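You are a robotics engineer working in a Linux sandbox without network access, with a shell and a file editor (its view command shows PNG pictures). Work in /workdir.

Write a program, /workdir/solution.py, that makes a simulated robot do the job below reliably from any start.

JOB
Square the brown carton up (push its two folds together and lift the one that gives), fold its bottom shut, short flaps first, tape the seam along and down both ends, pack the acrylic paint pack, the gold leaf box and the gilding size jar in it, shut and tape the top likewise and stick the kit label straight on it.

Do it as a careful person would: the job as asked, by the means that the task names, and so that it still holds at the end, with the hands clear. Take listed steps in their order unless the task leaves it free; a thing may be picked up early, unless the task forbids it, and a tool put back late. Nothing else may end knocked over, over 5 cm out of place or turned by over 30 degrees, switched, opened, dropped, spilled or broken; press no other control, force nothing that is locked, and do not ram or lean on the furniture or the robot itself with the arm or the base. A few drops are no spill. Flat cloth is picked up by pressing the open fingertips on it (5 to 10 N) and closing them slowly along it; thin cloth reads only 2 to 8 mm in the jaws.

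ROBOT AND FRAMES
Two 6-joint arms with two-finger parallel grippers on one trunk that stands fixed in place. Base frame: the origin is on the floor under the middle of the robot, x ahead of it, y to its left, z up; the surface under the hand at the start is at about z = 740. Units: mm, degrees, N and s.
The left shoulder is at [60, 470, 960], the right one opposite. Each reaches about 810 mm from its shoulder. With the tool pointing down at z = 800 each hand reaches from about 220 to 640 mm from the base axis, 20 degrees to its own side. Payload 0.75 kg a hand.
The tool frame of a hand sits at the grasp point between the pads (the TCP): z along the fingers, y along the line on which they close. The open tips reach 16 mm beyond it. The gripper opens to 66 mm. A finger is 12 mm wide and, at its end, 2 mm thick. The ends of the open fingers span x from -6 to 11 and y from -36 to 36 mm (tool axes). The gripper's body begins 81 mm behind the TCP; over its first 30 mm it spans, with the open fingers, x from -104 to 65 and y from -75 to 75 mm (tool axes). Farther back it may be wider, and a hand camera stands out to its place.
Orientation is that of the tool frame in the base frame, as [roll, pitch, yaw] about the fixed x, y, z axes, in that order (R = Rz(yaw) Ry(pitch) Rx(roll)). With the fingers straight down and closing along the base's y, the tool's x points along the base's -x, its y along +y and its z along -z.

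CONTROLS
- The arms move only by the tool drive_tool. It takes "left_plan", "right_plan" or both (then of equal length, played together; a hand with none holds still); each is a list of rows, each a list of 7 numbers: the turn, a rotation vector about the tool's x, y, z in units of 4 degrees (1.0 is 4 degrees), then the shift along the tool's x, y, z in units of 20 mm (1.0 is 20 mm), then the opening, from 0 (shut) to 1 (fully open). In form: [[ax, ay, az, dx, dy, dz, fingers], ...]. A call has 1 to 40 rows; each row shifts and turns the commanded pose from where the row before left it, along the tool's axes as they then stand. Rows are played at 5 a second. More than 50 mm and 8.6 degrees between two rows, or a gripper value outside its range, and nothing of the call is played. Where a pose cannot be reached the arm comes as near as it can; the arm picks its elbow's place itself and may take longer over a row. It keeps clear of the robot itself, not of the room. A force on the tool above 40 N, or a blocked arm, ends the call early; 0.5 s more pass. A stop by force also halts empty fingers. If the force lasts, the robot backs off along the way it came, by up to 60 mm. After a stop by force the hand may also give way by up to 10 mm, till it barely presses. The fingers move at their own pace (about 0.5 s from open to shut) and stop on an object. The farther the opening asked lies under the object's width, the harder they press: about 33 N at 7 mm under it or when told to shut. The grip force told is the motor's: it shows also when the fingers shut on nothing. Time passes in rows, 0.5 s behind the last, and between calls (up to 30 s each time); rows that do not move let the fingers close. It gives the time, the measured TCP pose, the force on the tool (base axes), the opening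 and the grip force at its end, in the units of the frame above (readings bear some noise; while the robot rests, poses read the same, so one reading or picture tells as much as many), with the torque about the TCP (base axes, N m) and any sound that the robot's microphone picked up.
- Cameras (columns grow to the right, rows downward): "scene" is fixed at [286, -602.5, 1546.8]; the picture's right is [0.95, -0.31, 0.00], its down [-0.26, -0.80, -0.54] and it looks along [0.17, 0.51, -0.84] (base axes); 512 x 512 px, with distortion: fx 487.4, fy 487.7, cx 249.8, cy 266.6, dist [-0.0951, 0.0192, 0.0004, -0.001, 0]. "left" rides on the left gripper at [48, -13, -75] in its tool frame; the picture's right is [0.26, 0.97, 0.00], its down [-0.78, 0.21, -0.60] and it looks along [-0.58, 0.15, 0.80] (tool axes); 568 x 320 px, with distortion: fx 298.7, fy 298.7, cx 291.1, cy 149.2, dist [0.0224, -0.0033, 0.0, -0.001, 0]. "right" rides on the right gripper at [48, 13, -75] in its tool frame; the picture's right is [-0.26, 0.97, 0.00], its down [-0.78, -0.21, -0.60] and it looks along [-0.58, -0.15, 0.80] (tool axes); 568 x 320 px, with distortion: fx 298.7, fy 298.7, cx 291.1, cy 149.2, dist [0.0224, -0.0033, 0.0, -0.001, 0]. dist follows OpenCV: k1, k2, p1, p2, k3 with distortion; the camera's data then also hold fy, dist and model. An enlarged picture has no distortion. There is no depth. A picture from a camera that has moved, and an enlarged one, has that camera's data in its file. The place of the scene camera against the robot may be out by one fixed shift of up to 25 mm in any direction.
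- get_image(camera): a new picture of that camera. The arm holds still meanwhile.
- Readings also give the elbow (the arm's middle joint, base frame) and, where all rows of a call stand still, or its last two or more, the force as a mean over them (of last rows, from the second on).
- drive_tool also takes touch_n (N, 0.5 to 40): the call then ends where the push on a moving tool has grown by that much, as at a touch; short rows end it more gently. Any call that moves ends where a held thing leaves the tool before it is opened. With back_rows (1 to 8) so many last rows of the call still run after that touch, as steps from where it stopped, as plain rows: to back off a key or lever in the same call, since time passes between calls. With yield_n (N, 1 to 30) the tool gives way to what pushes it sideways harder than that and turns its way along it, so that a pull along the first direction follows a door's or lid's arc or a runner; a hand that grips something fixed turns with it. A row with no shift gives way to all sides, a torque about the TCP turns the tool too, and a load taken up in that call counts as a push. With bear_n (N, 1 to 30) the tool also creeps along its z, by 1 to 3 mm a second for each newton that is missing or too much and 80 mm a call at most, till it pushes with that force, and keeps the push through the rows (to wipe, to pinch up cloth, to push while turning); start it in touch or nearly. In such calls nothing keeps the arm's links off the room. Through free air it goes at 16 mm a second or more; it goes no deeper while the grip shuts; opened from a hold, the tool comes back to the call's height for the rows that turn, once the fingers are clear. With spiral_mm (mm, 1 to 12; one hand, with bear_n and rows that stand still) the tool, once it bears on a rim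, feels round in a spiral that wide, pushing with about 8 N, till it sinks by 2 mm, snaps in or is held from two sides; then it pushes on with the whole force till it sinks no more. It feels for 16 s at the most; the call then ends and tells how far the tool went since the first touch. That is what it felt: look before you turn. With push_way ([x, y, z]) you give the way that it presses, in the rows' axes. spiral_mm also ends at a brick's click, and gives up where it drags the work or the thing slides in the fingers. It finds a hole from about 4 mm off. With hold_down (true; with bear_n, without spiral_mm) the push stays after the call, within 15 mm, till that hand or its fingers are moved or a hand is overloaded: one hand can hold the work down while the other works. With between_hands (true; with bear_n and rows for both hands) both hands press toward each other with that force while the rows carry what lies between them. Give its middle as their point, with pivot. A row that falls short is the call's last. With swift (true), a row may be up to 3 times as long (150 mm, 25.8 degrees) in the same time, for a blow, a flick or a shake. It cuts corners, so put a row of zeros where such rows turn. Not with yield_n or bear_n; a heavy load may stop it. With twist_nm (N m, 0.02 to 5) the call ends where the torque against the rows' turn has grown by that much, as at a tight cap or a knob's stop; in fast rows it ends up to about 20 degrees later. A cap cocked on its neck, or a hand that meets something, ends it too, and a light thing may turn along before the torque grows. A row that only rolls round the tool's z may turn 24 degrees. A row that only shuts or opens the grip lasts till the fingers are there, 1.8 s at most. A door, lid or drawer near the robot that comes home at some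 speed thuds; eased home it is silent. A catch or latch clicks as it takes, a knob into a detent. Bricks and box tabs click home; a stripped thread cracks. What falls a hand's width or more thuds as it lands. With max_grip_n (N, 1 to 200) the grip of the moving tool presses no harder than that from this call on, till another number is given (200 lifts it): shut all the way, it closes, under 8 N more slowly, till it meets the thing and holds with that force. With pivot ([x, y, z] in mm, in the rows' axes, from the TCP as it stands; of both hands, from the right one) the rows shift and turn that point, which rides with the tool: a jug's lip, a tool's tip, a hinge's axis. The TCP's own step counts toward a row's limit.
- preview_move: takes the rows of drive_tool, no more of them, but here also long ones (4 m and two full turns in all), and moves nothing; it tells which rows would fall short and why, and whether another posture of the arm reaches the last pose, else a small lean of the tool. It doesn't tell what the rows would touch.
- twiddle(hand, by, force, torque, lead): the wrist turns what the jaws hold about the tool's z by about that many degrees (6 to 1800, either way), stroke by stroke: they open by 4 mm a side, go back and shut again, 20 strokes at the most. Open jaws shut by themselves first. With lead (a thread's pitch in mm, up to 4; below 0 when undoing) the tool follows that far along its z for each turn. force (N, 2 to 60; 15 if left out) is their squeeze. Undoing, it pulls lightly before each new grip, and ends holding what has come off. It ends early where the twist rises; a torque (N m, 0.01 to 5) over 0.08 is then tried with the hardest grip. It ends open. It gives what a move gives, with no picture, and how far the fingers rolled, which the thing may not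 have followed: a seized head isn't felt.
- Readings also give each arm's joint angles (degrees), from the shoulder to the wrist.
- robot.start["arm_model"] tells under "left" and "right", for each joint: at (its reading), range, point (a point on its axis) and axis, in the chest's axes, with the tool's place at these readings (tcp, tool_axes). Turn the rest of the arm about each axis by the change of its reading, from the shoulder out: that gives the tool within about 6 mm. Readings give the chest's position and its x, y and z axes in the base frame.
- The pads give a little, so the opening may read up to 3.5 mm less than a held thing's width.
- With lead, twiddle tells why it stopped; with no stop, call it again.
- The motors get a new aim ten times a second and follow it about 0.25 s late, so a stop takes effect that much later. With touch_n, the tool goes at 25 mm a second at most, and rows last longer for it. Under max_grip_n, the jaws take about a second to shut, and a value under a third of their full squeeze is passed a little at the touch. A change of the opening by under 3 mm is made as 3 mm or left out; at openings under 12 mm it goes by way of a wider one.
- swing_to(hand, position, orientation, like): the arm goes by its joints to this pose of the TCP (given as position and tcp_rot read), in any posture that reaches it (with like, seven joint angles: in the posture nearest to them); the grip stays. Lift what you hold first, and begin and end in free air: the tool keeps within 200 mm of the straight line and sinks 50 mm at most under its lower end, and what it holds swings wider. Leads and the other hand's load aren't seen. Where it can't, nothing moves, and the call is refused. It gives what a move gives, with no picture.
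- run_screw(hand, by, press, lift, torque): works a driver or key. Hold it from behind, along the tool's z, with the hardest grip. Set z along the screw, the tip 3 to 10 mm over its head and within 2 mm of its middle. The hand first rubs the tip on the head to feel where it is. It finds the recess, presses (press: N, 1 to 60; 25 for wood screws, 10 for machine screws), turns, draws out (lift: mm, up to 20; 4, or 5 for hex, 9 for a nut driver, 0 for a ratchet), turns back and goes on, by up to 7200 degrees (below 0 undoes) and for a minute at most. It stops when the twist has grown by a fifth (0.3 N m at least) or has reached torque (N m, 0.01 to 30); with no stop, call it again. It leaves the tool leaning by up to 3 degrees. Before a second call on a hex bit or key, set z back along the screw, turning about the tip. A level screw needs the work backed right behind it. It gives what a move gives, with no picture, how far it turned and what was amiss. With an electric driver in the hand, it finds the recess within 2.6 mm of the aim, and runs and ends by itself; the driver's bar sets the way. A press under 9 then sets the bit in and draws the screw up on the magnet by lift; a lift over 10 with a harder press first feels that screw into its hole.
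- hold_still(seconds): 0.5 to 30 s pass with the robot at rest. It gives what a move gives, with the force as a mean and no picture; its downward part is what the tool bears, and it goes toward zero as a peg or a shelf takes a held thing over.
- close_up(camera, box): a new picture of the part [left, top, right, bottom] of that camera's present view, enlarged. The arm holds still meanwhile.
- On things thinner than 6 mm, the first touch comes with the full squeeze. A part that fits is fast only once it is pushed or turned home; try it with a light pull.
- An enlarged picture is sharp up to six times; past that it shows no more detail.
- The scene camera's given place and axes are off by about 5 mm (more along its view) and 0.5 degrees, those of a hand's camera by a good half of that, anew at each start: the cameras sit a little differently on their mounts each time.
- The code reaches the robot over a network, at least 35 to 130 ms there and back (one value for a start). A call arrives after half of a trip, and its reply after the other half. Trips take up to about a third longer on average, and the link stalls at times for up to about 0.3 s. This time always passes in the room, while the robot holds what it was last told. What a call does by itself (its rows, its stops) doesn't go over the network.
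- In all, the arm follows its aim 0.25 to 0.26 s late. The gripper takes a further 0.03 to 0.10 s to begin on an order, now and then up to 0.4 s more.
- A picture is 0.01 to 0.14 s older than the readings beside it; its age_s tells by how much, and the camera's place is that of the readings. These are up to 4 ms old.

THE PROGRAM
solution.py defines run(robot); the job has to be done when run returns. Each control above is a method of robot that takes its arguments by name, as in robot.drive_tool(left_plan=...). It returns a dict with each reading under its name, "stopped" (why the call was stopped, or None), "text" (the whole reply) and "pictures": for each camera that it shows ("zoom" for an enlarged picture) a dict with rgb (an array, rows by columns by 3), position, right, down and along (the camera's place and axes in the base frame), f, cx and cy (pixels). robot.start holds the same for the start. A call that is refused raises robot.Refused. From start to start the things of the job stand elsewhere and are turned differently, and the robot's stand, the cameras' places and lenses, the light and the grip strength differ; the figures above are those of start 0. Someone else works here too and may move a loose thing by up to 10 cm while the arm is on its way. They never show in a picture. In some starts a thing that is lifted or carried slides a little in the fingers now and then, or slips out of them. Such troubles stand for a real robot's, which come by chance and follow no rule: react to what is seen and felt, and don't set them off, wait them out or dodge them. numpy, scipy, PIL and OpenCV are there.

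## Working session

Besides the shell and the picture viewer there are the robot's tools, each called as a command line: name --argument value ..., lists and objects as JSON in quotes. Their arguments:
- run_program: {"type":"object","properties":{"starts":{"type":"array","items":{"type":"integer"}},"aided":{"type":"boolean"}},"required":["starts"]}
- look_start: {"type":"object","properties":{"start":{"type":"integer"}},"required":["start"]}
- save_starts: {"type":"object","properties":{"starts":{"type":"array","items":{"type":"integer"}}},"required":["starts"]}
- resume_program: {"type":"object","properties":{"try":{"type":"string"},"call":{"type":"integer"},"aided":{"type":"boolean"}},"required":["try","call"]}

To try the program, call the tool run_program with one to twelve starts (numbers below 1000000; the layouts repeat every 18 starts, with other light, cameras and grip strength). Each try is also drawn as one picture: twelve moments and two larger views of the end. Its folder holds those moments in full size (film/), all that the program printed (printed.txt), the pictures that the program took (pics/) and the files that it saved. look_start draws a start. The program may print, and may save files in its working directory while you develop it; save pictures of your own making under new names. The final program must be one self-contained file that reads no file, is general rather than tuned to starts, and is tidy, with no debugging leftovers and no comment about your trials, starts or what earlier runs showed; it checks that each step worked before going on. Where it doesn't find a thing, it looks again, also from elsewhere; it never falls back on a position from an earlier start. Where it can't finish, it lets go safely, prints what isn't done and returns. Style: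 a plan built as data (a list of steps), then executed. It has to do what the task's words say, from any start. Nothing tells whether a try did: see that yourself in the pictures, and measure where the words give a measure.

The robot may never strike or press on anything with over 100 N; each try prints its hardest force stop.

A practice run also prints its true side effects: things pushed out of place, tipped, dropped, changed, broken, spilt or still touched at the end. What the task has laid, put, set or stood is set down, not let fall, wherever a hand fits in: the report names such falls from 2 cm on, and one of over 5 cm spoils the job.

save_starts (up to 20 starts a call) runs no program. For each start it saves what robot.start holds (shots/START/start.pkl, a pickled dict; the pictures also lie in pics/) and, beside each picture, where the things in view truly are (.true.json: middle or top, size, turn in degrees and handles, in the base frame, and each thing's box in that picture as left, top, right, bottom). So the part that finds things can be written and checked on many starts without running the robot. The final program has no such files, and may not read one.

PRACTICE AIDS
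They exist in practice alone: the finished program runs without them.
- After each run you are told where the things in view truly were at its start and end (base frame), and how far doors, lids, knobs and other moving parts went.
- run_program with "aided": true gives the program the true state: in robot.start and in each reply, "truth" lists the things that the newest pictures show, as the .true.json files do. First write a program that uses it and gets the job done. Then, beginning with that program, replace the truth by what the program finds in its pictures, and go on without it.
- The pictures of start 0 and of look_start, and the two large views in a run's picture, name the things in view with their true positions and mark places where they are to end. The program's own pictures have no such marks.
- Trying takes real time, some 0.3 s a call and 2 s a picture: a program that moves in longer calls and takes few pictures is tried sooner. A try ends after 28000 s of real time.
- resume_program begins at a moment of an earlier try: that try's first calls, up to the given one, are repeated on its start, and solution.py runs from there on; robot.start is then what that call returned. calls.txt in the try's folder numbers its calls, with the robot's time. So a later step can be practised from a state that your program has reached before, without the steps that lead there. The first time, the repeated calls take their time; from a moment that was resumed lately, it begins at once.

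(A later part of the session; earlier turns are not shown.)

```bash
cd /workdir/src; sed -n 561,1117p s5_steps.py
```

```text
        def key(angle, radius, force=0, out=0, up=0, rows=1):
            flap = carton.pose @ shift(end * LENGTH / 2, 15, SHORT_HINGE) @ rot_y(-end * angle)
            done = np.clip((angle - 30) / 80, 0, 1)
            pose = carton.pose @ rot_x(-5 * done) @ aim(90 + 90 * end, dip + (64 - dip) * done, 90 * end)
            pose[:3, 3] = place(flap, (end * (5.5 + out), 0, radius)) + up * Z
            return Key(pose, 0, -end * force * flap[:3, 0], rows=rows)

        return {"near": [key(first, 60, out=25 - first, up=40), key(first, 60, out=22)],
                "fold": [key(*point, rows=3) for point in ((first, 60), (first / 2, 60), *way)],
                "leave": [key(angle, radius, out=3, rows=2) for angle, radius, _ in way[:3:-1]]
                + [key(45, 60, out=70)]}

    room = work_room(job.scene)
    return Move(tuple(best_track(arm, (legs(arm.side, dip) for dip in (40, 50, 58)), room)
                      for arm in job.rig.arms))


def fold_short_flaps(job):
    carton = job.scene.carton
    move = job.reach(carton, lambda: short_flap_move(job, carton), "fold the short flaps")
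    job.play("fold", *move.tracks)
    job.scene.carton = carton.with_flaps((LEFT, RIGHT), SHORT_REST)
    job.rig.wait(20)
    job.play("leave", *move.tracks)


def top_of(carton):
    return carton.pose @ shift(z=LONG_HINGE)


FLAP_STYLES = list(itertools.product((28, 45, 60), (180, 0)))


def flap_grip(pose, side, angle, pitch, roll):
    """The hand on a long flap's side edge: on the near flap from the left (side 1) or on the far
    one from the right (side -1)."""
    return (pose @ shift(0, side * WIDTH / 2, LONG_HINGE) @ rot_x(side * angle)
            @ shift(side * 84, side * CARD / 2, 52) @ aim(90 + 90 * side, pitch, roll))


def long_flap_legs(carton, side, last, pitch, roll, from_above):
    first = carton.flaps[0, NEAR if side > 0 else FAR]

    def key(angle, grip, out=0, up=0, **how):
        return Key(shift(z=up) @ flap_grip(carton.pose, side, angle, pitch, roll) @ back(out), grip, **how)

    return {"near": [key(first, .5, *((0, off - 5) if from_above else (off, 0))) for off in (55, 40)],
            "in": [key(first, .5, pace=10)],
            "shut": [key(first, 0), key(first, 0, rows=5)],
            "fold": [key(angle, 0) for angle in np.linspace(first, last, 18)[1:]],
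            "leave": [key(last, .22, rows=3), key(last, .22, 55)]}


def closing_move(job, carton):
    """Tracks to hold the short flaps, fold the near and the far flap and cover both."""
    top, room = top_of(carton), work_room(job.scene)

    def holding(up, press=0, dip=90, **how):
        return Key(top @ shift(0, -25, up) @ aim(-90, dip), 1, -press * Z, **how)

    def covering(across, up, press=0, grip=1, rows=4):
        return Key(top @ shift(62, across, up) @ aim(168, 48), grip, -press * Z, rows=rows)

    above = holding(100, dip=72)
    hold = {"near": [above, holding(35)], "press": [holding(-9, 2, pace=8)],
            "leave": [holding(35, pace=15), above]}
    cover = {"near": [covering(10, 100), covering(10, 75, rows=1)],
             "catch": [covering(10, 52), covering(10, 38, 1), covering(8, 27, 2, .94)],
             "press": [covering(6, 12, 5, .84), covering(5, 6, 12, .78), covering(5, 9, 24, .78, 5)]}
    near, far = (best_track(arm, (long_flap_legs(carton, arm.side, last, *style, from_above)
                                  for from_above in (False, True) for style in FLAP_STYLES), room)
                 for arm, last in ((job.left, 76), (job.right, 66)))
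    return Move((Track(job.right, hold, room), near, far, Track(job.left, cover, room)))


def check_pinch(*arms):
    require(all(1 < arm.width < 6 for arm in arms), "the jaws have missed a flap")


def fold_long_flaps(job):
    """The left hand stays on the flaps, which would spring open without it."""
    scene = job.scene

    def fold(track, wall, angle):
        job.play("in", track)
        job.play("shut", track, max_grip_n=HARDEST)
        check_pinch(track.arm)
        job.play("fold", track)
        scene.carton = scene.carton.with_flaps([wall], angle)

    def plan():
        """Long flaps that lean in already keep the short ones down."""
        tracks = closing_move(job, scene.carton).tracks
        return Move(tracks[1:] if scene.carton.flaps[0, [NEAR, FAR]].max() > 25 else tracks)

    def anew(index):
        """Folding shifts the carton, so each further track is planned after a glance."""
        job.eyes.update(scene.carton)
        track = feasible(closing_move(job, scene.carton).tracks[index], "fold the long flaps")
        job.approach(track)
        return track

    *holds, near, _, _ = job.reach(scene.carton, plan, "fold the long flaps").tracks
    job.holds_flaps = True
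    for hold in holds:
        job.play("press", hold)
    fold(near, NEAR, 76)
    scene.carton = scene.carton.with_flaps((LEFT, RIGHT), 88)
    for hold in holds:
        job.play("leave", hold)
    far = anew(2)
    fold(far, FAR, 66)
    job.play("leave", near)
    scene.carton = scene.carton.with_flaps([NEAR], SPRUNG)
    cover = anew(3)
    job.play("catch", cover)
    job.play("leave", far)
    job.play("press", cover)
    scene.carton = scene.carton.with_flaps(range(4), 90)


def cover_flaps(job):
    """Set the left hand on flaps that are shut."""
    cover = feasible(closing_move(job, job.scene.carton).tracks[-1], "hold the flaps down")
    job.approach(cover)
    job.play("catch", cover)
    job.play("press", cover)


SPREAD, SPREAD_REST = -70.0, -32.0


def spread_move(job, carton, walls):
    """The hands push two opposite flaps outward from within, one against the other."""
    angles = np.linspace(0, SPREAD, 8)

    def legs(side, wall, dip, roll):
        def key(angle, force=0, off=0, up=0, **how):
            flap = carton.with_flaps([wall], angle).boxes()[3 * wall + 1].pose
            pose = carton.pose @ aim(90 + 90 * side, dip, roll)
            pose[:3, 3] = place(flap, (0, CARD / 2 + 6 + off, 15)) + up * Z
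            return Key(pose, 0, -force * flap[:3, 1], **how)

        clear = 14 + FLAP * sin(max(0, carton.flaps[0, wall]))
        return {"near": [key(0, off=clear, up=70), key(0, off=clear)],
                "spread": [key(angle, min(7, -angle / 7), rows=3) for angle in angles],
                "leave": [key(angle, off=3, rows=2) for angle in angles[:2:-1]]
                + [key(angles[3], off=12, up=70)]}

    room = work_room(job.scene)
    styles = ((62, 0), (62, 180)) if NEAR in walls else ((78, 90), (78, -90))
    return Move(tuple(best_track(arm, (legs(arm.side, wall, *style) for style in styles), room)
                      for arm, wall in zip(job.rig.arms, walls)),
                tuple(carton.with_flaps(walls, angle) for angle in angles[::2])).heeding(room)


def spread_flaps(job, walls):
    carton = job.scene.carton
    move = job.reach(carton, lambda: spread_move(job, carton, walls), "spread the flaps")
    job.play("spread", *move.tracks)
    job.scene.carton = carton.with_flaps(walls, SPREAD_REST)
    job.rig.wait(5)
    job.play("leave", *move.tracks)


# ---------------------------------------------------------------------------- taping

# Angles between fingers and handle: for taping, and once the gun has sagged against the palm.
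GUN_DIPS, SAGGED_DIP = (45.0, 50.0, 55.0), 33.0
TAB = 36.0      # how far down each end the roller goes


def gun_grip(dip):
    """The hand in the gun's frame. The pads' middle is on the handle's axis, or else the gun
    would swivel whenever it yields in the jaws."""
    return shift(-40, -18, 0) @ aim(0, dip, 180) @ shift(z=PADS)


def gun_grasp(arm, dip):
    sagged, gun = invert(gun_grip(SAGGED_DIP)), invert(gun_grip(dip))
    load = Load(np.vstack([place_balls(each, GUN_BALLS) for each in (sagged, gun)]),
                GUN_WEIGHT, place(gun, (5, -10, 0)), place(gun, ROLLER))
    return Grasp(arm, gun_grip(dip), 21.8, .55, HARDEST, load)


def stroke_legs(carton, dip, bite):
    """The gun's nose is laid against the near wall, which undoes any sag. The roller then goes up
    the right end, along the seam and down the left end, and the gun tips forward to cut the tape.

    The gun yields in the jaws, so the roller is aimed `bite` deep into the ends; at the left end,
    the yielding takes it lower and nearer than it is aimed.
    """
    top, corner = top_of(carton) @ shift(z=CARD / 2), LENGTH / 2 + CARD
    side, grip, sag = corner + ROLLER_RADIUS, gun_grip(dip), 3.2 * (dip - SAGGED_DIP)

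    def key(along, up, slant, push=0, press=0, across=0, aside=0, **how):
        gun = top @ shift(along, across, up) @ rot_y(-slant) @ rot_x(-90) @ shift(*-ROLLER)
        return Key(gun @ grip, 0, top[:3, :3] @ (push, -aside, -press), **how)

    def seating(off, up=-20, along=-80, **how):
        return key(along, up, -85, across=WIDTH / 2 + CARD + GUN_HEIGHT + ROLLER[2] + off, **how)

    def left_end(slant, push=5, away=-bite):
        blade = (rot_y(-slant) @ rot_x(-90))[0, :3] @ (BLADE - ROLLER)
        up = np.interp(slant, (-155, -120), (18, 10)) - TAB
        return key(corner + max(ROLLER_RADIUS, -blade) + away, up, slant, -push, across=-6, pace=3)

    rising = bite + 5 - side
    return {
        "near": [seating(sag + 20, 30), seating(sag + 12)],
        "seat": [seating(0, aside=1, pace=6), seating(0, aside=1, rows=3)],
        "round": [seating(20), seating(20, along=-side - 35), key(-side - 35, -30, -85, across=40),
                  key(-side - 20, -TAB, -85)],
        "start": [key(-side, -TAB, -85, pace=6), key(rising, -TAB, -85, 8, rows=6),
                  key(rising, -6, -90, 8, pace=4)]
        + [key(along - corner, up, -90, push, press, rows=2) for along, up, push, press in (
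            (0, 8, 3, 0), (1, 15, 2, 0), (3, 21, 1, 0), (11, 20, 0, 0), (16, 14, 0, 8))]
        + [key(-50, ROLLER_RADIUS, -89, 1, 8, pace=6), key(0, ROLLER_RADIUS, -94, 0, 8, pace=8)],
        "finish": [key(30, ROLLER_RADIUS, -95, 2, 8, pace=8)]
        + [key(*point, pace=4) for point in (
            (corner - 4, ROLLER_RADIUS, -130, 2, 5), (corner + 8, 11, -136, 2, 4), (side + 6, 2, -142, 1, 2),
            (side + 4, -6, -146, 0, 2), (side - bite, -10, -155, -5, 2, -6))]
        + [left_end(slant) for slant in range(-155, -117, 3)],
        "leave": [left_end(-118, 0, 40)._replace(pace=8), key(side + 45, 20, -115)]}


def stroke_move(job, carton):
    scene = job.scene

    def option(dip):
        grasp = gun_grasp(job.right, dip)
        load = replace(grasp.load, balls=place_balls(invert(grasp.pose), GUN_BALLS))
        return Move((Track(job.right, stroke_legs(carton, dip, 7 + 3 * (job.retries % 2)),
                           scene.room(scene.carton, scene.gun, *scene.items), load=load),), grasp=grasp), dip

    return best_of(map(option, GUN_DIPS), lambda pair: min(pair[0].spare * 2, AMPLE))


def steadying(carton):
    def key(up, press=0, **how):
        return Key(top_of(carton) @ shift(60, -58, up) @ aim(122, 37), 0, -press * Z, **how)

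    return {"near": [key(40), key(30)], "press": [key(9), key(9, 26, rows=5)],
            "leave": [key(9, rows=3), key(40)]}


def sealing_move(job, carton):
    """All that it takes to shut and tape the carton where it stands, to rate the place."""
    tracks = closing_move(job, carton).tracks + short_flap_move(job, carton).tracks
    if Move(tracks).spare > 0:
        turned = carton.pose @ rot_z(-5)
        tracks += (Track(job.left, steadying(carton.at(turned)), work_room(job.scene)),
                   *stroke_move(job, carton.at(shift(5, 15) @ turned))[0].tracks)
    return Move(tracks, (carton,)).heeding(work_room(job.scene))


def tape_shows(job, arm):
    """Whether tape shows along the arm's half of the seam and down its end of the carton."""
    top, end = top_of(job.scene.carton), arm.side * (LENGTH / 2 + CARD)
    stations = [(end, -12), (end, -30)] + [(arm.side * along, CARD / 2) for along in (10, 50, 90)]
    points = place(top, [(x, y + dy, z) for x, z in stations for y in (0, -52, 52)
                         for dy in (-5, 0, 5)]).reshape(-1, 3, 3, 3)
    found = np.zeros(len(stations), bool)
    for picture in job.eyes.inspect(arm, place(top, (end, 0, -15)), top[:3, :3] @ (arm.side, 0, .7)):
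        warmth = picture.warmth(points).mean(-1)
        found |= warmth[:, 0] > np.fmax(warmth[:, 1], warmth[:, 2]) + .12
        if found.all():
            return True
    return False


def take_gun(job, most):
    """Pick up the gun with at most that angle between fingers and handle."""
    gun = job.scene.gun

    def option(dip):
        grasp = gun_grasp(job.right, dip)
        handle = shift(*origin(grasp.pose))
        askew = (gun.pose @ handle @ rot_z(turn) @ invert(handle) for turn in (0, 6, -6, 12, -12))
        return Move((pick_track(grasp, askew, job.scene.room(gun), 100),), grasp=grasp)

    move = job.reach(gun, lambda: best_of(map(option, (most, 44, 41))), "take the tape gun", hands=1)
    job.pick_up(gun, move.grasp, move.tracks[0])


def tape_seam(job):
    scene, arm = job.scene, job.right
    if job.left.is_free:
        cover_flaps(job)
        job.eyes.update(scene.carton)
    move, dip = stroke_move(job, scene.carton)
    stroke, grip = feasible(move, "tape the seam").tracks[0], move.grasp.pose
    planned_for = scene.carton.pose

    def corrected(end):
        """The stroke, moved by as much as the gun has slid in the jaws and that end of the carton has shifted."""
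        job.check_hold()
        job.eyes.update(scene.carton)
        roller = place(job.eyes.in_hand(scene.gun, arm, grip).thing.pose, ROLLER)
        slide = roller - place(arm.pose @ invert(grip), ROLLER)
        require(np.linalg.norm(slide) < 40, "the tape gun sits askew in the jaws")
        spot = end * LENGTH / 2 * X
        return stroke.shifted(place(scene.carton.pose, spot) - place(planned_for, spot) - slide)

    take_gun(job, dip)
    job.approach(stroke)
    job.check_hold()
    job.play("seat", stroke)
    job.play("round", stroke)
    job.rig.settle(arm)
    job.play("start", corrected(-1))
    job.holds_flaps = False
    job.draw_back(job.left)
    steady = feasible(Track(job.left, steadying(scene.carton), work_room(scene)), "hold the carton")
    job.approach(steady)
    job.play("press", steady)
    finish = corrected(1)
    job.play("finish", finish)
    job.play("leave", finish)
    job.put_back()
    job.play("leave", steady)


def return_gun(job):
    """A gun that has slipped out of the hand is taken back to its place."""
    if job.scene.gun.name in job.homes:
        take_gun(job, GUN_DIPS[-1])
        job.put_back()


def tow_to_sealing(job):
    """Flaps that are stuck down offer no hold, so then the carton is taken by its ends."""
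    carton, mover = job.scene.carton, lift_move
    if carton.flaps[0, [NEAR, FAR]].max() < 65:
        carton, mover = carton.with_flaps((NEAR, FAR), -8), tow_move
    relocate(job, mover, [carton.moved_to(*p) for p in sealing_places(job.scene)], sealing_move,
             "shut and tape the carton")


# ---------------------------------------------------------------------------- the items

ITEM_GRIP, ITEM_BITE = 10.0, 14.0       # squeeze, and how far the fingertips reach down the sides
SNUG = 6.0      # how much nearer to other things than a hand an item may come


def item_grasps(arm, item, turns=(0,), tilts=(0, 14, -14, 26, -26)):
    """Ways to hold the item with the jaws across its width."""
    points = item.box(np.eye(4)).dots(28)
    room_along = (item.size[0] - item.size[1]) / 3
    for tilt, turn, along in itertools.product(tilts, turns, sorted({0, room_along, -room_along}, key=abs)):
        grip = shift(along, 0, item.size[2] - ITEM_BITE) @ aim(turn, 90 - tilt)
        held = place(invert(grip), points)
        yield Grasp(arm, grip, item.size[1] - 1, 1.0, ITEM_GRIP, Load(as_balls(held, -SNUG), 1.0, held.mean(0)))


def item_pick(item, grasp, room):
    """The best way to the item. A round one may be taken from any side; any one may be taken a
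    little askew, as it rocks into line with the jaws."""
    turns, held = (0, 180) if item.turns else range(0, 360, 30), shift(*origin(grasp.pose))
    poses = (item.pose @ rot_z(turn) @ held @ rot_x(lean) @ invert(held) for lean in (0, 8, -8) for turn in turns)
    return pick_track(grasp, poses, room)


def move_item(job, item, plan, what):
    """Pick the item up and set it down, as the two tracks of the plan have it; returns its pose."""
    move = job.reach(item, plan, what, hands=1)
    job.pick_up(item, move.grasp, move.tracks[0])
    return job.set_down(move.tracks[1])


def free_poses(scene, item, moves):
    """Poses on the left of the table in which the item is easy to take and out of the moves' way."""
    obstacles = scene.room(item).boxes
    for y, x, turn in itertools.product(np.arange(scene.left_edge - 38, 100, -25),
                                        np.arange(scene.near_edge + 40, 580, 25), (0, 180, 90, 270)):
        pose = shift(x, y, TABLE) @ rot_z(turn)
        foot = as_balls(item.box(pose).dots(20))
        if (foot[:, 0].min() > scene.near_edge + 12 and foot[:, 1].max() < scene.left_edge - 10
                and gaps(foot, obstacles) > 30 and not any(move.touches(item.at(pose)) for move in moves)):
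            yield pose


def aside_move(job, item, moves):
    def option(grasp):
        move = Move((item_pick(item, grasp, job.scene.room(item)),), grasp=grasp)
        if move.spare <= 0:
            return move
        put = best_of(put_track(grasp, pose, job.scene.room(item)) for pose in free_poses(job.scene, item, moves))
        return move._replace(tracks=move.tracks + (put,)) if put else move._replace(limit=0)

    return best_of(map(option, item_grasps(job.left, item, tilts=(0, 14, -14, 26, -26, 40, -40))), patience=3)


def set_aside(job, items, moves):
    """Move one of the items to a free spot."""
    item = best_of(items, lambda each: aside_move(job, each, moves).spare)
    pose = move_item(job, item, lambda: aside_move(job, item, moves), f"set the {item.name} aside")
    item.pose = shift(*pose[:2, 3], TABLE) @ rot_z(heading(pose))
    job.eyes.find(item)


def slot_puts(job, carton, item, slots):
    """Grasps, and tracks that set the item down in one of the slots, leaning away from the end wall."""
    packed = job.scene.packed_boxes(carton)
    above_floor = [panel for i, panel in enumerate(carton.boxes()) if i % 3 < 2]
    room = Room(job.scene.boxes(carton, item) + above_floor + packed)
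    slots = [slot for slot in slots if gaps(as_balls(item.box(carton.pose @ slot).dots(20)), packed) > 0]
    for lean, grasp, slot in itertools.product((9, 14), item_grasps(job.left, item, (0, 180)), slots):
        edge = math.copysign(item.size[1] / 2, slot[0, 3])
        leaning = slot @ shift(y=edge) @ rot_x(-math.copysign(lean, edge)) @ shift(y=-edge)
        yield grasp, put_track(grasp, carton.pose @ leaning, room, clear=140)


def stowing_move(job, carton, item):
    """The best way to take the item and set it into the carton."""
    room = Room(job.scene.boxes(carton, item) + carton.boxes())

    def option(grasp, put):
        return Move((item_pick(item, grasp, room), put) if put.spare > 0 else (put,), grasp=grasp)

    return best_of(itertools.starmap(option, slot_puts(job, carton, item, item.slots)))


def packing_move(job, carton):
    """All that it takes to spread the flaps and reach every slot, to rate the place."""
    moves = [spread_move(job, carton, walls) for walls in ((NEAR, FAR), (LEFT, RIGHT))]
    spread = carton.with_flaps(range(4), SPREAD_REST)
    move = Move(sum((m.tracks for m in moves), ()), (carton.with_flaps(range(4), SPREAD),),
                min(m.limit for m in moves), cramps=lambda item: stowing_move(job, spread, item).spare < 1)
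    for item in job.scene.loose_items():
        if move.spare > 0:
            put = best_of((track for _, track in slot_puts(job, spread, item, item.slots[-1:])), patience=0)
            move = move._replace(limit=min(move.limit, AMPLE if put.spare > 2 else put.spare - 1))
    return move


def pack_item(job, index):
    item, carton = job.scene.items[index], job.scene.carton
    if item.pose is None:
        job.eyes.discover([item])
        item.slot = None
    job.eyes.rest(job.right, origin(carton.pose))
    if stowing_move(job, carton, item).spare <= 0:
        set_aside(job, [item], [])
    item.settle_in(carton, move_item(job, item, lambda: stowing_move(job, carton, item), f"pack the {item.name}"))


def item_shows(job, item):
    """Whether the item's top, and not the carton's floor, shows in its slot."""
    top = job.scene.carton.pose @ item.slot @ shift(z=item.size[2])
    shares = np.linspace(-.25, .25, 5)
    points = place(top, [(x, y, 0) for x in shares * item.size[0] for y in shares * item.size[1]])
    return any((picture.shares("card", points[None]) < .5).mean() > .3
               for picture in job.eyes.inspect(job.left, origin(top), Z))


# ---------------------------------------------------------------------------- the label

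LABEL_BITE, LABEL_ACROSS = 14.0, 31.0


def peeling_legs(feeder, pinch):
    def key(ahead, up, grip=0, dip=22, **how):
        return Key(feeder @ shift(LABEL_EDGE + LABEL_BITE + ahead, 0, FEEDER_HEIGHT + up)
                   @ rot_y(dip) @ pinch, grip, **how)

    return {"near": [key(-60, 60, .45), key(-35, 8, .45)], "in": [key(0, 3, .45, pace=8)],
            "shut": [key(0, 5), key(0, 5, rows=5)],
            "peel": [key(6, 16, dip=34, pace=4), key(18, 40, dip=45, pace=4),
                     key(36, 78, dip=45, pace=4), key(36, 130, dip=45, pace=8)]}


def laying_legs(spot, pinch):
    """The label's far end touches first; the hand then comes down in an arc about that end."""
    free = LABEL_LENGTH - LABEL_BITE - 2

    def key(angle, grip=0, out=0, up=0, **how):
        tip = shift(LABEL_LENGTH / 2 - free * cos(angle) - out, 0, free * sin(angle) + up)
        return Key(spot @ tip @ rot_y(28) @ pinch, grip, **how)

    return {"near": [key(41, up=50), key(41, up=18)],
            "lay": [key(41, pace=3)] + [key(angle, rows=2) for angle in range(35, 4, -5)],
            "leave": [key(5, .2, up=6, rows=4), key(5, .2, 22, 6, pace=3), key(5, .2, 60, 40)]}


def dabbing_legs(spot, dip):
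    def dab(along):
        def key(up, press=0, **how):
            return Key(spot @ shift(along, 0, up) @ aim(180, dip), .6, -press * Z, **how)

        return [key(25), key(5, pace=8), key(5, 12, rows=4), key(5, rows=2), key(25), key(60)]

    first = dab(42)
    return {"near": [first[5], first[0]], "press": first[1:3],
            "dab": first[3:5] + [key for along in (14, -14, -42) for key in dab(along)[:5]]
            + dab(-42)[5:]}


def label_spot(carton):
    return top_of(carton) @ shift(0, LABEL_ACROSS, CARD / 2) @ rot_z(180)


def label_move(job, carton):
    scene, spot = job.scene, label_spot(carton)
    room, by_feeder = work_room(scene), Room(scene.boxes(carton, scene.feeder) + carton.boxes())
    sheet = np.array([(x, y, 0) for x in (0, 50, 100) for y in (-38, 38)], float)
    dab = best_track(job.right, (dabbing_legs(spot, dip) for dip in (58, 50, 68)), room)

    def option(pinch):
        return Move((Track(job.left, peeling_legs(scene.feeder.pose, pinch), by_feeder),
                     Track(job.left, laying_legs(spot, pinch), room,
                           load=Load(as_balls(place(invert(pinch), sheet), 10))), dab), (carton,))

    return best_of(option(aim(skew, 0, roll)) for skew in (0, -15, 15, -30, -45, -60) for roll in (90, -90))


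def make_room_for_label(job):
    scene = job.scene
    job.eyes.find(scene.feeder)
    if label_move(job, scene.carton).spare < 2:
        places = itertools.product((-170, -200, -130, -230), (0, -30, 30), (126, 115))
        relocate(job, lift_move, [scene.carton.moved_to(max(370, scene.near_edge + 100) + x, y, toward)
                                  for y, x, toward in places], label_move, "get at the label")


def label_skew(job):
    """By how many degrees the label on the carton is turned; None if there is none."""
    label = Thing("kit label", [LABEL], pose=label_spot(job.scene.carton))
    for picture in job.eyes.inspect(job.left, origin(label.pose), Z):
        result = fit([picture], lambda values: label.varied(values).boxes(), label.spread,
                     (30, 20, 12, 7, 4, 3), BACKDROP)
        if result.sure:
            return result.values[2]


def stick_label(job):
    require(not job.retries or label_skew(job) is None, "the label is on, but askew")
    peel, lay, dab = job.reach(
        job.scene.feeder, lambda: label_move(job, job.scene.carton), "stick the label on", hands=1).tracks
    job.play("in", peel)
    job.play("shut", peel, max_grip_n=HARDEST)
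    job.play("peel", peel)
    job.left.load = lay.load
    job.approach(lay)
    job.play("lay", lay)
    job.left.load = Load()
    job.approach(dab)
    job.play("press", dab)
    job.play("leave", lay)
    job.play("dab", dab)


def clear_hands(job):
    for arm in job.rig.arms:
        job.eyes.rest(arm, origin(job.scene.carton.pose))
```

```bash
cd /workdir/src; cat s2_arm.py
```

```text
# ---------------------------------------------------------------------------- the arms

TIP, PADS = 16.0, 14.0                          # fingertips beyond the TCP, and beyond the pads' middle
JAWS = 66.0
ELBOW, FOREARM, HAND = vec(59.55, 0, 300), 300.0, 199.8 + TIP
JOINT_LOW, JOINT_HIGH = vec(-175, -104, 2, -175, -105, -175), vec(175, 70, 178, 175, 126, 175)
JOINT_AXIS = (2, 1, 1, 2, 1, 2)
JOINT_SWEEP = vec(9, 9, 7, 3.5, 3.5, 2)         # mm that the arm moves for a degree
SAG = vec(0, .145, .125, .5, .35, 0)            # degrees per N m of the arm's own weight
GIVE = vec(.66, .115, .126, .4, .7, 2.7)        # degrees per N m of load
FRICTION = vec(.18, .65, .4, .12, .12, .25)     # degrees by which a joint trails
MASSES = ((1, .79, (41.7, 0, 210)), (2, .32, (0, 0, 105)), (3, .41, (0, 0, -45)),
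          (4, .12, (0, 0, 45)), (5, .85, (-12, 0, 105 - HAND)))

UPPER_ARM_BALLS = np.array([(0, 0, z, 48) for z in range(0, 300, 55)] + [(45, 0, 300, 62)], float)
FOREARM_BALLS = np.array([(0, 0, z, 38) for z in range(50, 280, 45)] + [(0, 0, 300, 45)], float)
PALM_BALLS = np.array(
    [(x, y, -100, 16) for x in (-16, 16) for y in np.linspace(-61, 61, 7)]
    + [(50, y, -94, 17) for y in (-12, 12)]
    + [(x, y, z, 19) for x, z in ((-86, -116), (-64, -128), (-42, -136)) for y in (-6, 6)]
    + [(0, 0, z, 42) for z in (-140, -175)], float)
FINGER_BALLS = np.array(
    [(x, 2, -2, 3) for x in (-4, 6)] + [(x, 5, -16, 5) for x in (-7, 8)]
    + [(x, 9, -33, 7) for x in (-11, 11)] + [(x, 12, -50, 9) for x in (-14, 0, 14)]
    + [(x, 16, -72, 12) for x in (-16, 0, 16)], float)


@dataclass
class Load:
    """What a hand holds, in the hand's frame."""
    balls: np.ndarray = field(default_factory=lambda: np.zeros((0, 4)))
    weight: float = 0.0
    centre: np.ndarray = field(default_factory=NOWHERE.copy)
    contact: np.ndarray = field(default_factory=NOWHERE.copy)    # where pushes act


class Arm:
    """Kinematics of one arm, and the orders that bring its soft joints to where they are wanted.

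    A row is six true joint angles, the opening of the jaws and the force to push with.
    """

    def __init__(self, name):
        self.name = name
        self.side = 1 if name == "left" else -1
        self.shoulder = vec(60, 470 * self.side, 960)
        self.sense = vec(-self.side, 1, 1, -self.side, 1, -self.side)
        self.offsets = np.zeros(6)      # true joint angles less those read
        self.read = np.zeros(6)
        self.width = JAWS
        self.row = np.zeros(10)         # the row last aimed at
        self.ordered = np.zeros(6)      # the joint angles last ordered for it
        self.trail = np.zeros(6)        # which way each joint went last
        self.trim = np.zeros(6)
        self.load = Load()

    @property
    def joints(self):
        return self.read + self.offsets

    @property
    def pose(self):
        return self.hand(self.joints)

    @property
    def target(self):
        return self.hand(self.row[:6])

    @property
    def miss(self):
        """From where the hand is to where it is aimed."""
        return origin(self.target) - origin(self.pose)

    @property
    def push(self):
        return self.row[7:]

    @property
    def is_free(self):
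        return not self.push.any() and not self.load.weight

    def links(self, joints):
        """The frame behind each joint; the last is the hand's."""
        steps = (shift(*self.shoulder), shift(), shift(*ELBOW), shift(z=FOREARM), shift(),
                 shift(z=HAND))
        frames, frame = [], np.eye(4)
        for i, step in enumerate(steps):
            frame = frame @ step @ spin(JOINT_AXIS[i], self.sense[i] * joints[..., i])
            frames.append(frame)
        return np.stack(frames, -3)

    def hand(self, joints):
        return self.links(joints)[..., 5, :, :]

    def axes(self, links):
        return np.stack([self.sense[i] * links[..., i, :3, a]
                         for i, a in enumerate(JOINT_AXIS)], -2)

    def solve(self, poses):
        """Joint angles for the poses, wrist bent forward and wrist flipped; NaN out of reach."""
        reach = origin(poses) - HAND * poses[..., :3, 2] - self.shoulder
        span, upper = np.linalg.norm(reach, axis=-1), np.linalg.norm(ELBOW)
        crank = np.degrees(math.atan2(ELBOW[0], ELBOW[2]))
        with np.errstate(invalid="ignore"):
            bend = np.arccos((span ** 2 - upper ** 2 - FOREARM ** 2) / (2 * upper * FOREARM))
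            rise = np.arccos((upper ** 2 + span ** 2 - FOREARM ** 2) / (2 * upper * span))
        waist = azimuth(reach.T)
        lean = np.degrees(np.arccos(reach[..., 2] / span) - rise) - crank
        elbow = np.degrees(bend) + crank
        wrist = np.swapaxes(rot_z(waist) @ rot_y(lean + elbow), -1, -2) @ poses
        joints = self.sense * np.stack([
            waist, lean, elbow, azimuth(wrist[..., :2, 2].T),
            np.degrees(np.arccos(np.clip(wrist[..., 2, 2], -1, 1))),
            azimuth((wrist[..., 2, :2] * (-1, 1)).T)], -1)
        return np.stack([joints, wrap(joints * (1, 1, 1, 1, -1, 1) + (0, 0, 0, 180, 0, 180))])

    def follow(self, poses, start):
        """Joint angles along a row of poses, each nearest to the one before."""
        path = []
        for pair in np.swapaxes(self.solve(poses), 0, 1):
            steps = wrap(pair - start)
            start = start + steps[np.argmin(np.abs(steps).sum(1))]
            path.append(start)

    def balls(self, joints, grip, load=None):
        """The arm as balls: upper arm first, then forearm and palm, then fingers, then the load."""
        links = self.links(joints)
        parts = [place_balls(links[..., link, :, :], balls) for link, balls in
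                 ((1, UPPER_ARM_BALLS), (2, FOREARM_BALLS), (5, PALM_BALLS))]
        opened = shift() + np.multiply.outer(grip * JAWS / 2, shift(y=1) - shift())
        parts += [place_balls(links[..., 5, :, :] @ np.diag([1, side, 1, 1]) @ opened, FINGER_BALLS)
                  for side in (1, -1)]
        parts.append(place_balls(links[..., 5, :, :], (load or self.load).balls))
        return np.concatenate(parts, -2)

    def body(self, load=None):
        return self.balls(self.joints, self.width / JAWS, load)

    def torques(self, links, point, force):
        arms = (point[..., None, :] - origin(links)) / 1000
        return (np.cross(self.axes(links), arms) * force[..., None, :]).sum(-1)

    def orders_for(self, rows):
        """Joint angles to order for the rows, allowing for weight, friction, load and push."""
        joints, links = rows[:, :6], self.links(rows[:, :6])
        trails = []
        for step in np.diff(joints, axis=0, prepend=self.row[None, :6]):
            self.trail = np.clip(self.trail + step / .15, -1, 1)
            trails.append(self.trail)
        self.row = rows[-1].copy()

        def torques(link, point, force):
            return self.torques(links, place(links[:, link], [point])[:, 0], force)

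        weight = sum(torques(link, point, 9.81 * mass * Z) * (np.arange(6) <= link)
                     for link, mass, point in MASSES)
        load = (torques(5, self.load.contact, rows[:, 7:])
                + torques(5, self.load.centre, self.load.weight * Z))
        return joints - self.offsets + SAG * weight + GIVE * load + FRICTION * trails + self.trim

    def take_reading(self, reply):
        self.width = reply[self.name + "_gripper_width"]
        self.read = np.delete(reply[self.name + "_joint angles"], 2)
        pose = shift(*reply[self.name + "_position"])
        pose[:3, :3] = Rotation.from_euler(
            "xyz", reply[self.name + "_tcp_rot"], degrees=True).as_matrix()
        finer = self.follow((pose @ shift(z=TIP))[None], self.read)[0]
        if np.abs(finer - self.read).max() < .3:
            self.read = finer

    def start_afresh(self):
        """Take the place where the arm stands as its aim."""
        self.row = np.r_[self.joints, self.row[6], NOWHERE]
        self.ordered = self.read.copy()
        self.trim = np.zeros(6)


# ---------------------------------------------------------------------------- tracks and routes

FIRST_FOREARM_BALL = len(UPPER_ARM_BALLS)
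FIRST_FINGER_BALL = FIRST_FOREARM_BALL + len(FOREARM_BALLS) + len(PALM_BALLS)
AMPLE = 12.0            # degrees or mm to spare that count as plenty
ROUTE_GAP, IN_THE_WAY = 22.0, 13.0
BENT = 11.0             # least bend of the wrist at which it follows rows well


class Key(NamedTuple):
    """A pose for a hand to go to, with its opening and push there and the speed on the way."""
    pose: np.ndarray
    grip: float
    push: np.ndarray = NOWHERE
    pace: float = 20.0      # mm a row
    rows: int = 1           # rows at the least


class Leg(NamedTuple):
    name: str
    arm: Arm
    stretches: list         # for each key, the rows from the key before up to it

    def reversed(self):
        return self._replace(stretches=[rows[::-1] for rows in self.stretches[::-1]])


class Track:
    """A hand's way through named legs of keys, solved for the joints.

    `spare` is the least that the way keeps from joint limits and from obstacles.
    """

    def __init__(self, arm, legs, room, start=None, load=None):
        self.arm, self.load, self.spans = arm, load or Load(), {}
        last = next(iter(legs.values()))[0]
        if start is not None:
            last = Key(arm.hand(start[:6]), start[6], start[7:])
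        poses, extras = [last.pose], [np.r_[last.grip, last.push]]
        for name, keys in legs.items():
            self.spans[name] = []
            for key in keys:
                step = invert(last.pose) @ key.pose
                count = math.ceil(max(key.rows, np.linalg.norm(origin(step)) / key.pace,
                                      np.linalg.norm(turn_of(step)) / 5))
                shares = np.arange(1, count + 1) / count
                self.spans[name].append(slice(len(poses) - 1, len(poses) + count))
                poses.extend(blend(last.pose, key.pose, shares))
                extras.extend(extras[-1] + np.outer(shares, np.r_[key.grip, key.push] - extras[-1]))
                last = key
        self.rows, self.spare = None, -math.inf
        poses = np.array(poses)
        both = arm.solve(poses)
        if np.isnan(both).any():
            return
        paths = [arm.follow(poses, first) for first in (both[:, 0] if start is None else [start[:6]])]
        path = max(paths, key=lambda p: min(joint_spare(p), AMPLE) - np.abs(p[:, 3]).mean() / 90)
        self.rows, self.spare = np.hstack([path, extras]), min(joint_spare(path), AMPLE)
        if self.spare > 0:
            self.spare = min(self.spare, leeway(room.gaps(self.balls()).min()))

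    def balls(self):
        return self.arm.balls(self.rows[:, :6], self.rows[:, 6], self.load)

    def shifted(self, offset):
        """The same track, a little to one side; what keeps its shape is the way of the load's contact."""
        links = self.arm.links(self.rows[:, :6])
        spot, axes = place(links[:, 5], [self.load.contact]), self.arm.axes(links)
        slopes = np.concatenate([np.radians(np.cross(axes, spot - origin(links))), axes], -1)
        track = copy(self)
        track.rows = self.rows.copy()
        track.rows[:, :6] += np.linalg.solve(slopes @ np.swapaxes(slopes, 1, 2) + np.eye(6) / 50,
                                             slopes[..., :3] @ offset[:, None])[..., 0]
        return track

    def __getitem__(self, name):
        return Leg(name, self.arm, [self.rows[span] for span in self.spans[name]])


def joint_spare(path):
    """Degrees to spare to joint limits, to the stretched elbow and to a straight or whirling wrist."""
    whirl = np.abs(np.diff(path, axis=0)).max(initial=0)
    return min((path - JOINT_LOW).min() - 3, (JOINT_HIGH - path).min() - 3,
               path[:, 2].min() - 22, np.abs(path[:, 4]).min() - 5, 35 - whirl)


def leeway(gap):
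    """What a gap leaves to spare. The balls are roomy, so a slight overlap will do at a pinch."""
    return max(gap - 3, (gap + 4) / 8) if gap > -4 else gap + 4


def best_of(options, spare=lambda option: option.spare, patience=20):
    """The first option with plenty to spare, else the one with most. Once a fair one is found, only
    so many more are tried."""
    best, most = None, -math.inf
    for option in options:
        value = spare(option)
        if best is None or value > most + min(.5, abs(most) / 10):
            best, most = option, value
        patience -= most > 4.5
        if most >= AMPLE - .5 or patience < 0:
            break
    return best


def resample(rows, count):
    """`count` rows evenly along the given ones, less the first."""
    at = np.linspace(0, len(rows) - 1, count + 1)[1:]
    return np.column_stack([np.interp(at, np.arange(len(rows)), column) for column in rows.T])


def sweep(joints):
    return np.linalg.norm(joints * JOINT_SWEEP, axis=-1)


def find_route(arm, goal, free_gap):
    """Waypoints in joint space from the arm's aim to the goal; `free_gap` rates joint angles."""
    ends = np.array([arm.row[:6], goal])
    end_gaps = np.minimum(free_gap(ends), ROUTE_GAP)

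    def is_free(a, b):
        line = np.linspace(a, b, 2 + int(sweep(b - a) / 20))
        needed = (end_gaps[:, None] - 3 + sweep(line - ends[:, None]) / 10).min(0)
        return (free_gap(line) >= np.minimum(needed, ROUTE_GAP)).all()

    def usable(nodes):
        nodes = [n for n in nodes if joint_spare(n[None]) > 0]
        return [n for n in nodes if free_gap(n[None])[0] > ROUTE_GAP]

    nodes = list(ends) + usable(
        arm.follow((shift(z=up) @ arm.hand(end) @ back(away))[None], end)[0]
        for end in ends for up, away in ((0, 60), (60, 0), (60, 60), (140, 0), (140, 90), (240, 40)))
    verdicts, dice = {}, np.random.default_rng(0)
    for _ in range(8):
        costs = sweep(np.array(nodes)[:, None] - np.array(nodes)) + 100
        while True:
            for (i, j), free in verdicts.items():
                if not free:
                    costs[i, j] = costs[j, i] = 0
            _, before = dijkstra(costs, indices=1, return_predecessors=True)
            if before[0] < 0:
                break
            way = [0]
            while way[-1] != 1:
                way.append(before[way[-1]])
            for edge in zip(way, way[1:]):
                if edge not in verdicts:
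                    verdicts[edge] = is_free(nodes[edge[0]], nodes[edge[1]])
                if not verdicts[edge]:
                    break
            else:
                return [nodes[i] for i in way]
        shares = np.clip(dice.uniform(-.5, 1.5, (16, 6)), 0, 1)
        extra = ends[0] + shares * (ends[1] - ends[0]) + dice.normal(0, 15, (16, 6))
        extra[:, 1:3] = dice.uniform((-55, 50), (15, 125), (16, 2))
        nodes += usable(extra)
    raise NoWay(f"the {arm.name} arm finds no free way")


# ---------------------------------------------------------------------------- driving

class Rig:
    """Both arms of the robot, driven in true joint angles."""

    def __init__(self, robot):
        self.robot = robot
        self.left, self.right = self.arms = Arm("left"), Arm("right")
        self.note(robot.start)
        for arm in self.arms:
            arm.row[6] = min(arm.width / JAWS, 1)
            arm.start_afresh()

    def other(self, arm):
        return self.right if arm is self.left else self.left

    def note(self, reply):
        for arm in self.arms:
            if arm.name + "_position" in reply:
                arm.take_reading(reply)
        return reply

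    def call(self, control, **arguments):
        try:
            return self.note(getattr(self.robot, control)(**arguments))
        except self.robot.Refused as refusal:
            raise Refusal(f"{control} was refused: {refusal}") from None

    def wait(self, seconds):
        self.call("hold_still", seconds=seconds)

    def drive(self, rows, **options):
        """Play rows, given as {arm: rows}; steps too long for the robot are divided."""
        orders = {}
        for arm, own in rows.items():
            first = np.r_[arm.ordered, arm.row[6]]
            orders[arm] = np.vstack([first, np.c_[arm.orders_for(own), own[:, 6]]])
            arm.ordered = orders[arm][-1, :6]
        sizes = [np.abs(tool_steps(arm, own)) for arm, own in orders.items()]
        parts = np.ceil(np.max([np.maximum(np.linalg.norm(s[:, :3], axis=1) / 2,
                                           np.linalg.norm(s[:, 3:], axis=1) / 2.3)
                                for s in sizes], 0) + 1e-9).astype(int)
        plans = {}
        for arm, own in orders.items():
            own = np.vstack([own[:1]] + [resample(own[i:i + 2], n) for i, n in enumerate(parts)])
            plans[arm.name + "_plan"] = np.c_[tool_steps(arm, own), own[1:, 6].clip(0, 1)].tolist()
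        for i in range(0, parts.sum(), 40):
            reply = self.call("drive_tool", **{k: p[i:i + 40] for k, p in plans.items()}, **options)
            check_stop(reply, rows)

    def play(self, *legs, **options):
        """Drive the arms through their legs, key by key in step with each other."""
        rows = {leg.arm: [] for leg in legs}
        for stretches in zip(*(leg.stretches for leg in legs)):
            count = max(map(len, stretches)) - 1
            for leg, stretch in zip(legs, stretches):
                rows[leg.arm].extend(resample(stretch, count))
        self.drive({arm: np.array(own) for arm, own in rows.items()}, **options)

    def settle(self, *arms, within=1.0):
        """Trim the orders till the hands stand at their aims, apart from the way they push."""
        for _ in range(4):
            errors = {}
            for arm in arms:
                miss, push = arm.miss, arm.push
                held_off = push * (miss @ push) / (push @ push + 1e-9)
                if np.linalg.norm(miss - held_off) > within:
                    wanted = arm.follow((shift(*-held_off) @ arm.target)[None], arm.row[:6])[0]
                    errors[arm] = np.clip(np.nan_to_num(wanted - arm.joints), -3, 3)
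            if not errors:
                return
            for arm, error in errors.items():
                arm.trim = arm.trim + error
                arm.trail = np.clip(arm.trail + error / .15, -1, 1)
            self.drive({arm: arm.row[None] for arm in errors})

    def swing(self, arm, joints):
        """Go to joint angles near by as an absolute order, which also sets the wrist's posture."""
        row, ordered = arm.row, arm.orders_for(np.r_[joints, arm.row[6], NOWHERE][None])[0]
        pose = arm.hand(ordered) @ back(TIP)
        angles = Rotation.from_matrix(pose[:3, :3]).as_euler("xyz", degrees=True)
        try:
            reply = self.call("swing_to", hand=arm.name, position=origin(pose).tolist(),
                              orientation=angles.tolist(), like=np.insert(ordered, 2, 0).tolist())
        except Refusal:
            arm.row = row
            raise
        arm.ordered = ordered
        check_stop(reply, [arm])

    def travel(self, arm, goal, room, grip=None):
        """Bring an arm to joint angles on a way that is clear of the room and the other arm."""
        grip = arm.row[6] if grip is None else grip
        other, widest = self.other(arm).body(), max(grip, arm.width / JAWS)

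        def free_gap(joints):
            balls = arm.balls(joints, widest)
            return np.minimum(room.gaps(balls, strict=True), ball_gaps(balls, other) - 10)

        arm.trim = np.zeros(6)
        for index, stretch in enumerate(split_route(find_route(arm, goal, free_gap))):
            if index:
                with suppress(Refusal):
                    self.swing(arm, stretch[0])
            path = np.vstack([eased(a, b) for a, b in zip([arm.row[:6]] + stretch[1:], stretch[1:])])
            grips = np.linspace(arm.row[6], grip, len(path) + 1)[1:]
            self.drive({arm: np.c_[path, grips, np.zeros((len(path), 3))]})
            if sweep(arm.joints - stretch[-1]) > 40:
                self.swing(arm, stretch[-1])


def check_stop(reply, arms):
    if reply["stopped"]:
        for arm in arms:
            arm.start_afresh()
        raise Trouble(f"a move was stopped: {reply['stopped']}")


def split_route(route):
    """Rows get stuck where the wrist is straight, so leave gaps there for swings."""
    stretches = [[route[0]]]
    for a, b in zip(route, route[1:]):
        if a[4] * b[4] < 0:
            shares = np.clip((a[4] - np.sign(a[4]) * vec(BENT, -BENT)) / (a[4] - b[4]), 0, 1)
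            stretches[-1].append(a + shares[0] * (b - a))
            stretches.append([a + shares[1] * (b - a)])
        stretches[-1].append(b)
    return stretches


def eased(a, b):
    """Joint angles from one set to the other, starting and ending slowly."""
    count = 2 + int(max(sweep(b - a) / 32, np.abs(b - a)[3:].sum() / 8))
    shares = np.arange(1, count + 1) / count
    return a + np.outer(shares - sin(360 * shares) / 12, b - a)


def tool_steps(arm, orders):
    """The robot's rows, less the opening, that lead from each set of joint angles to the next."""
    poses = arm.hand(orders[:, :6]) @ back(TIP)
    steps = invert(poses[:-1]) @ poses[1:]
    return np.c_[turn_of(steps) / 4, origin(steps) / 20]
```

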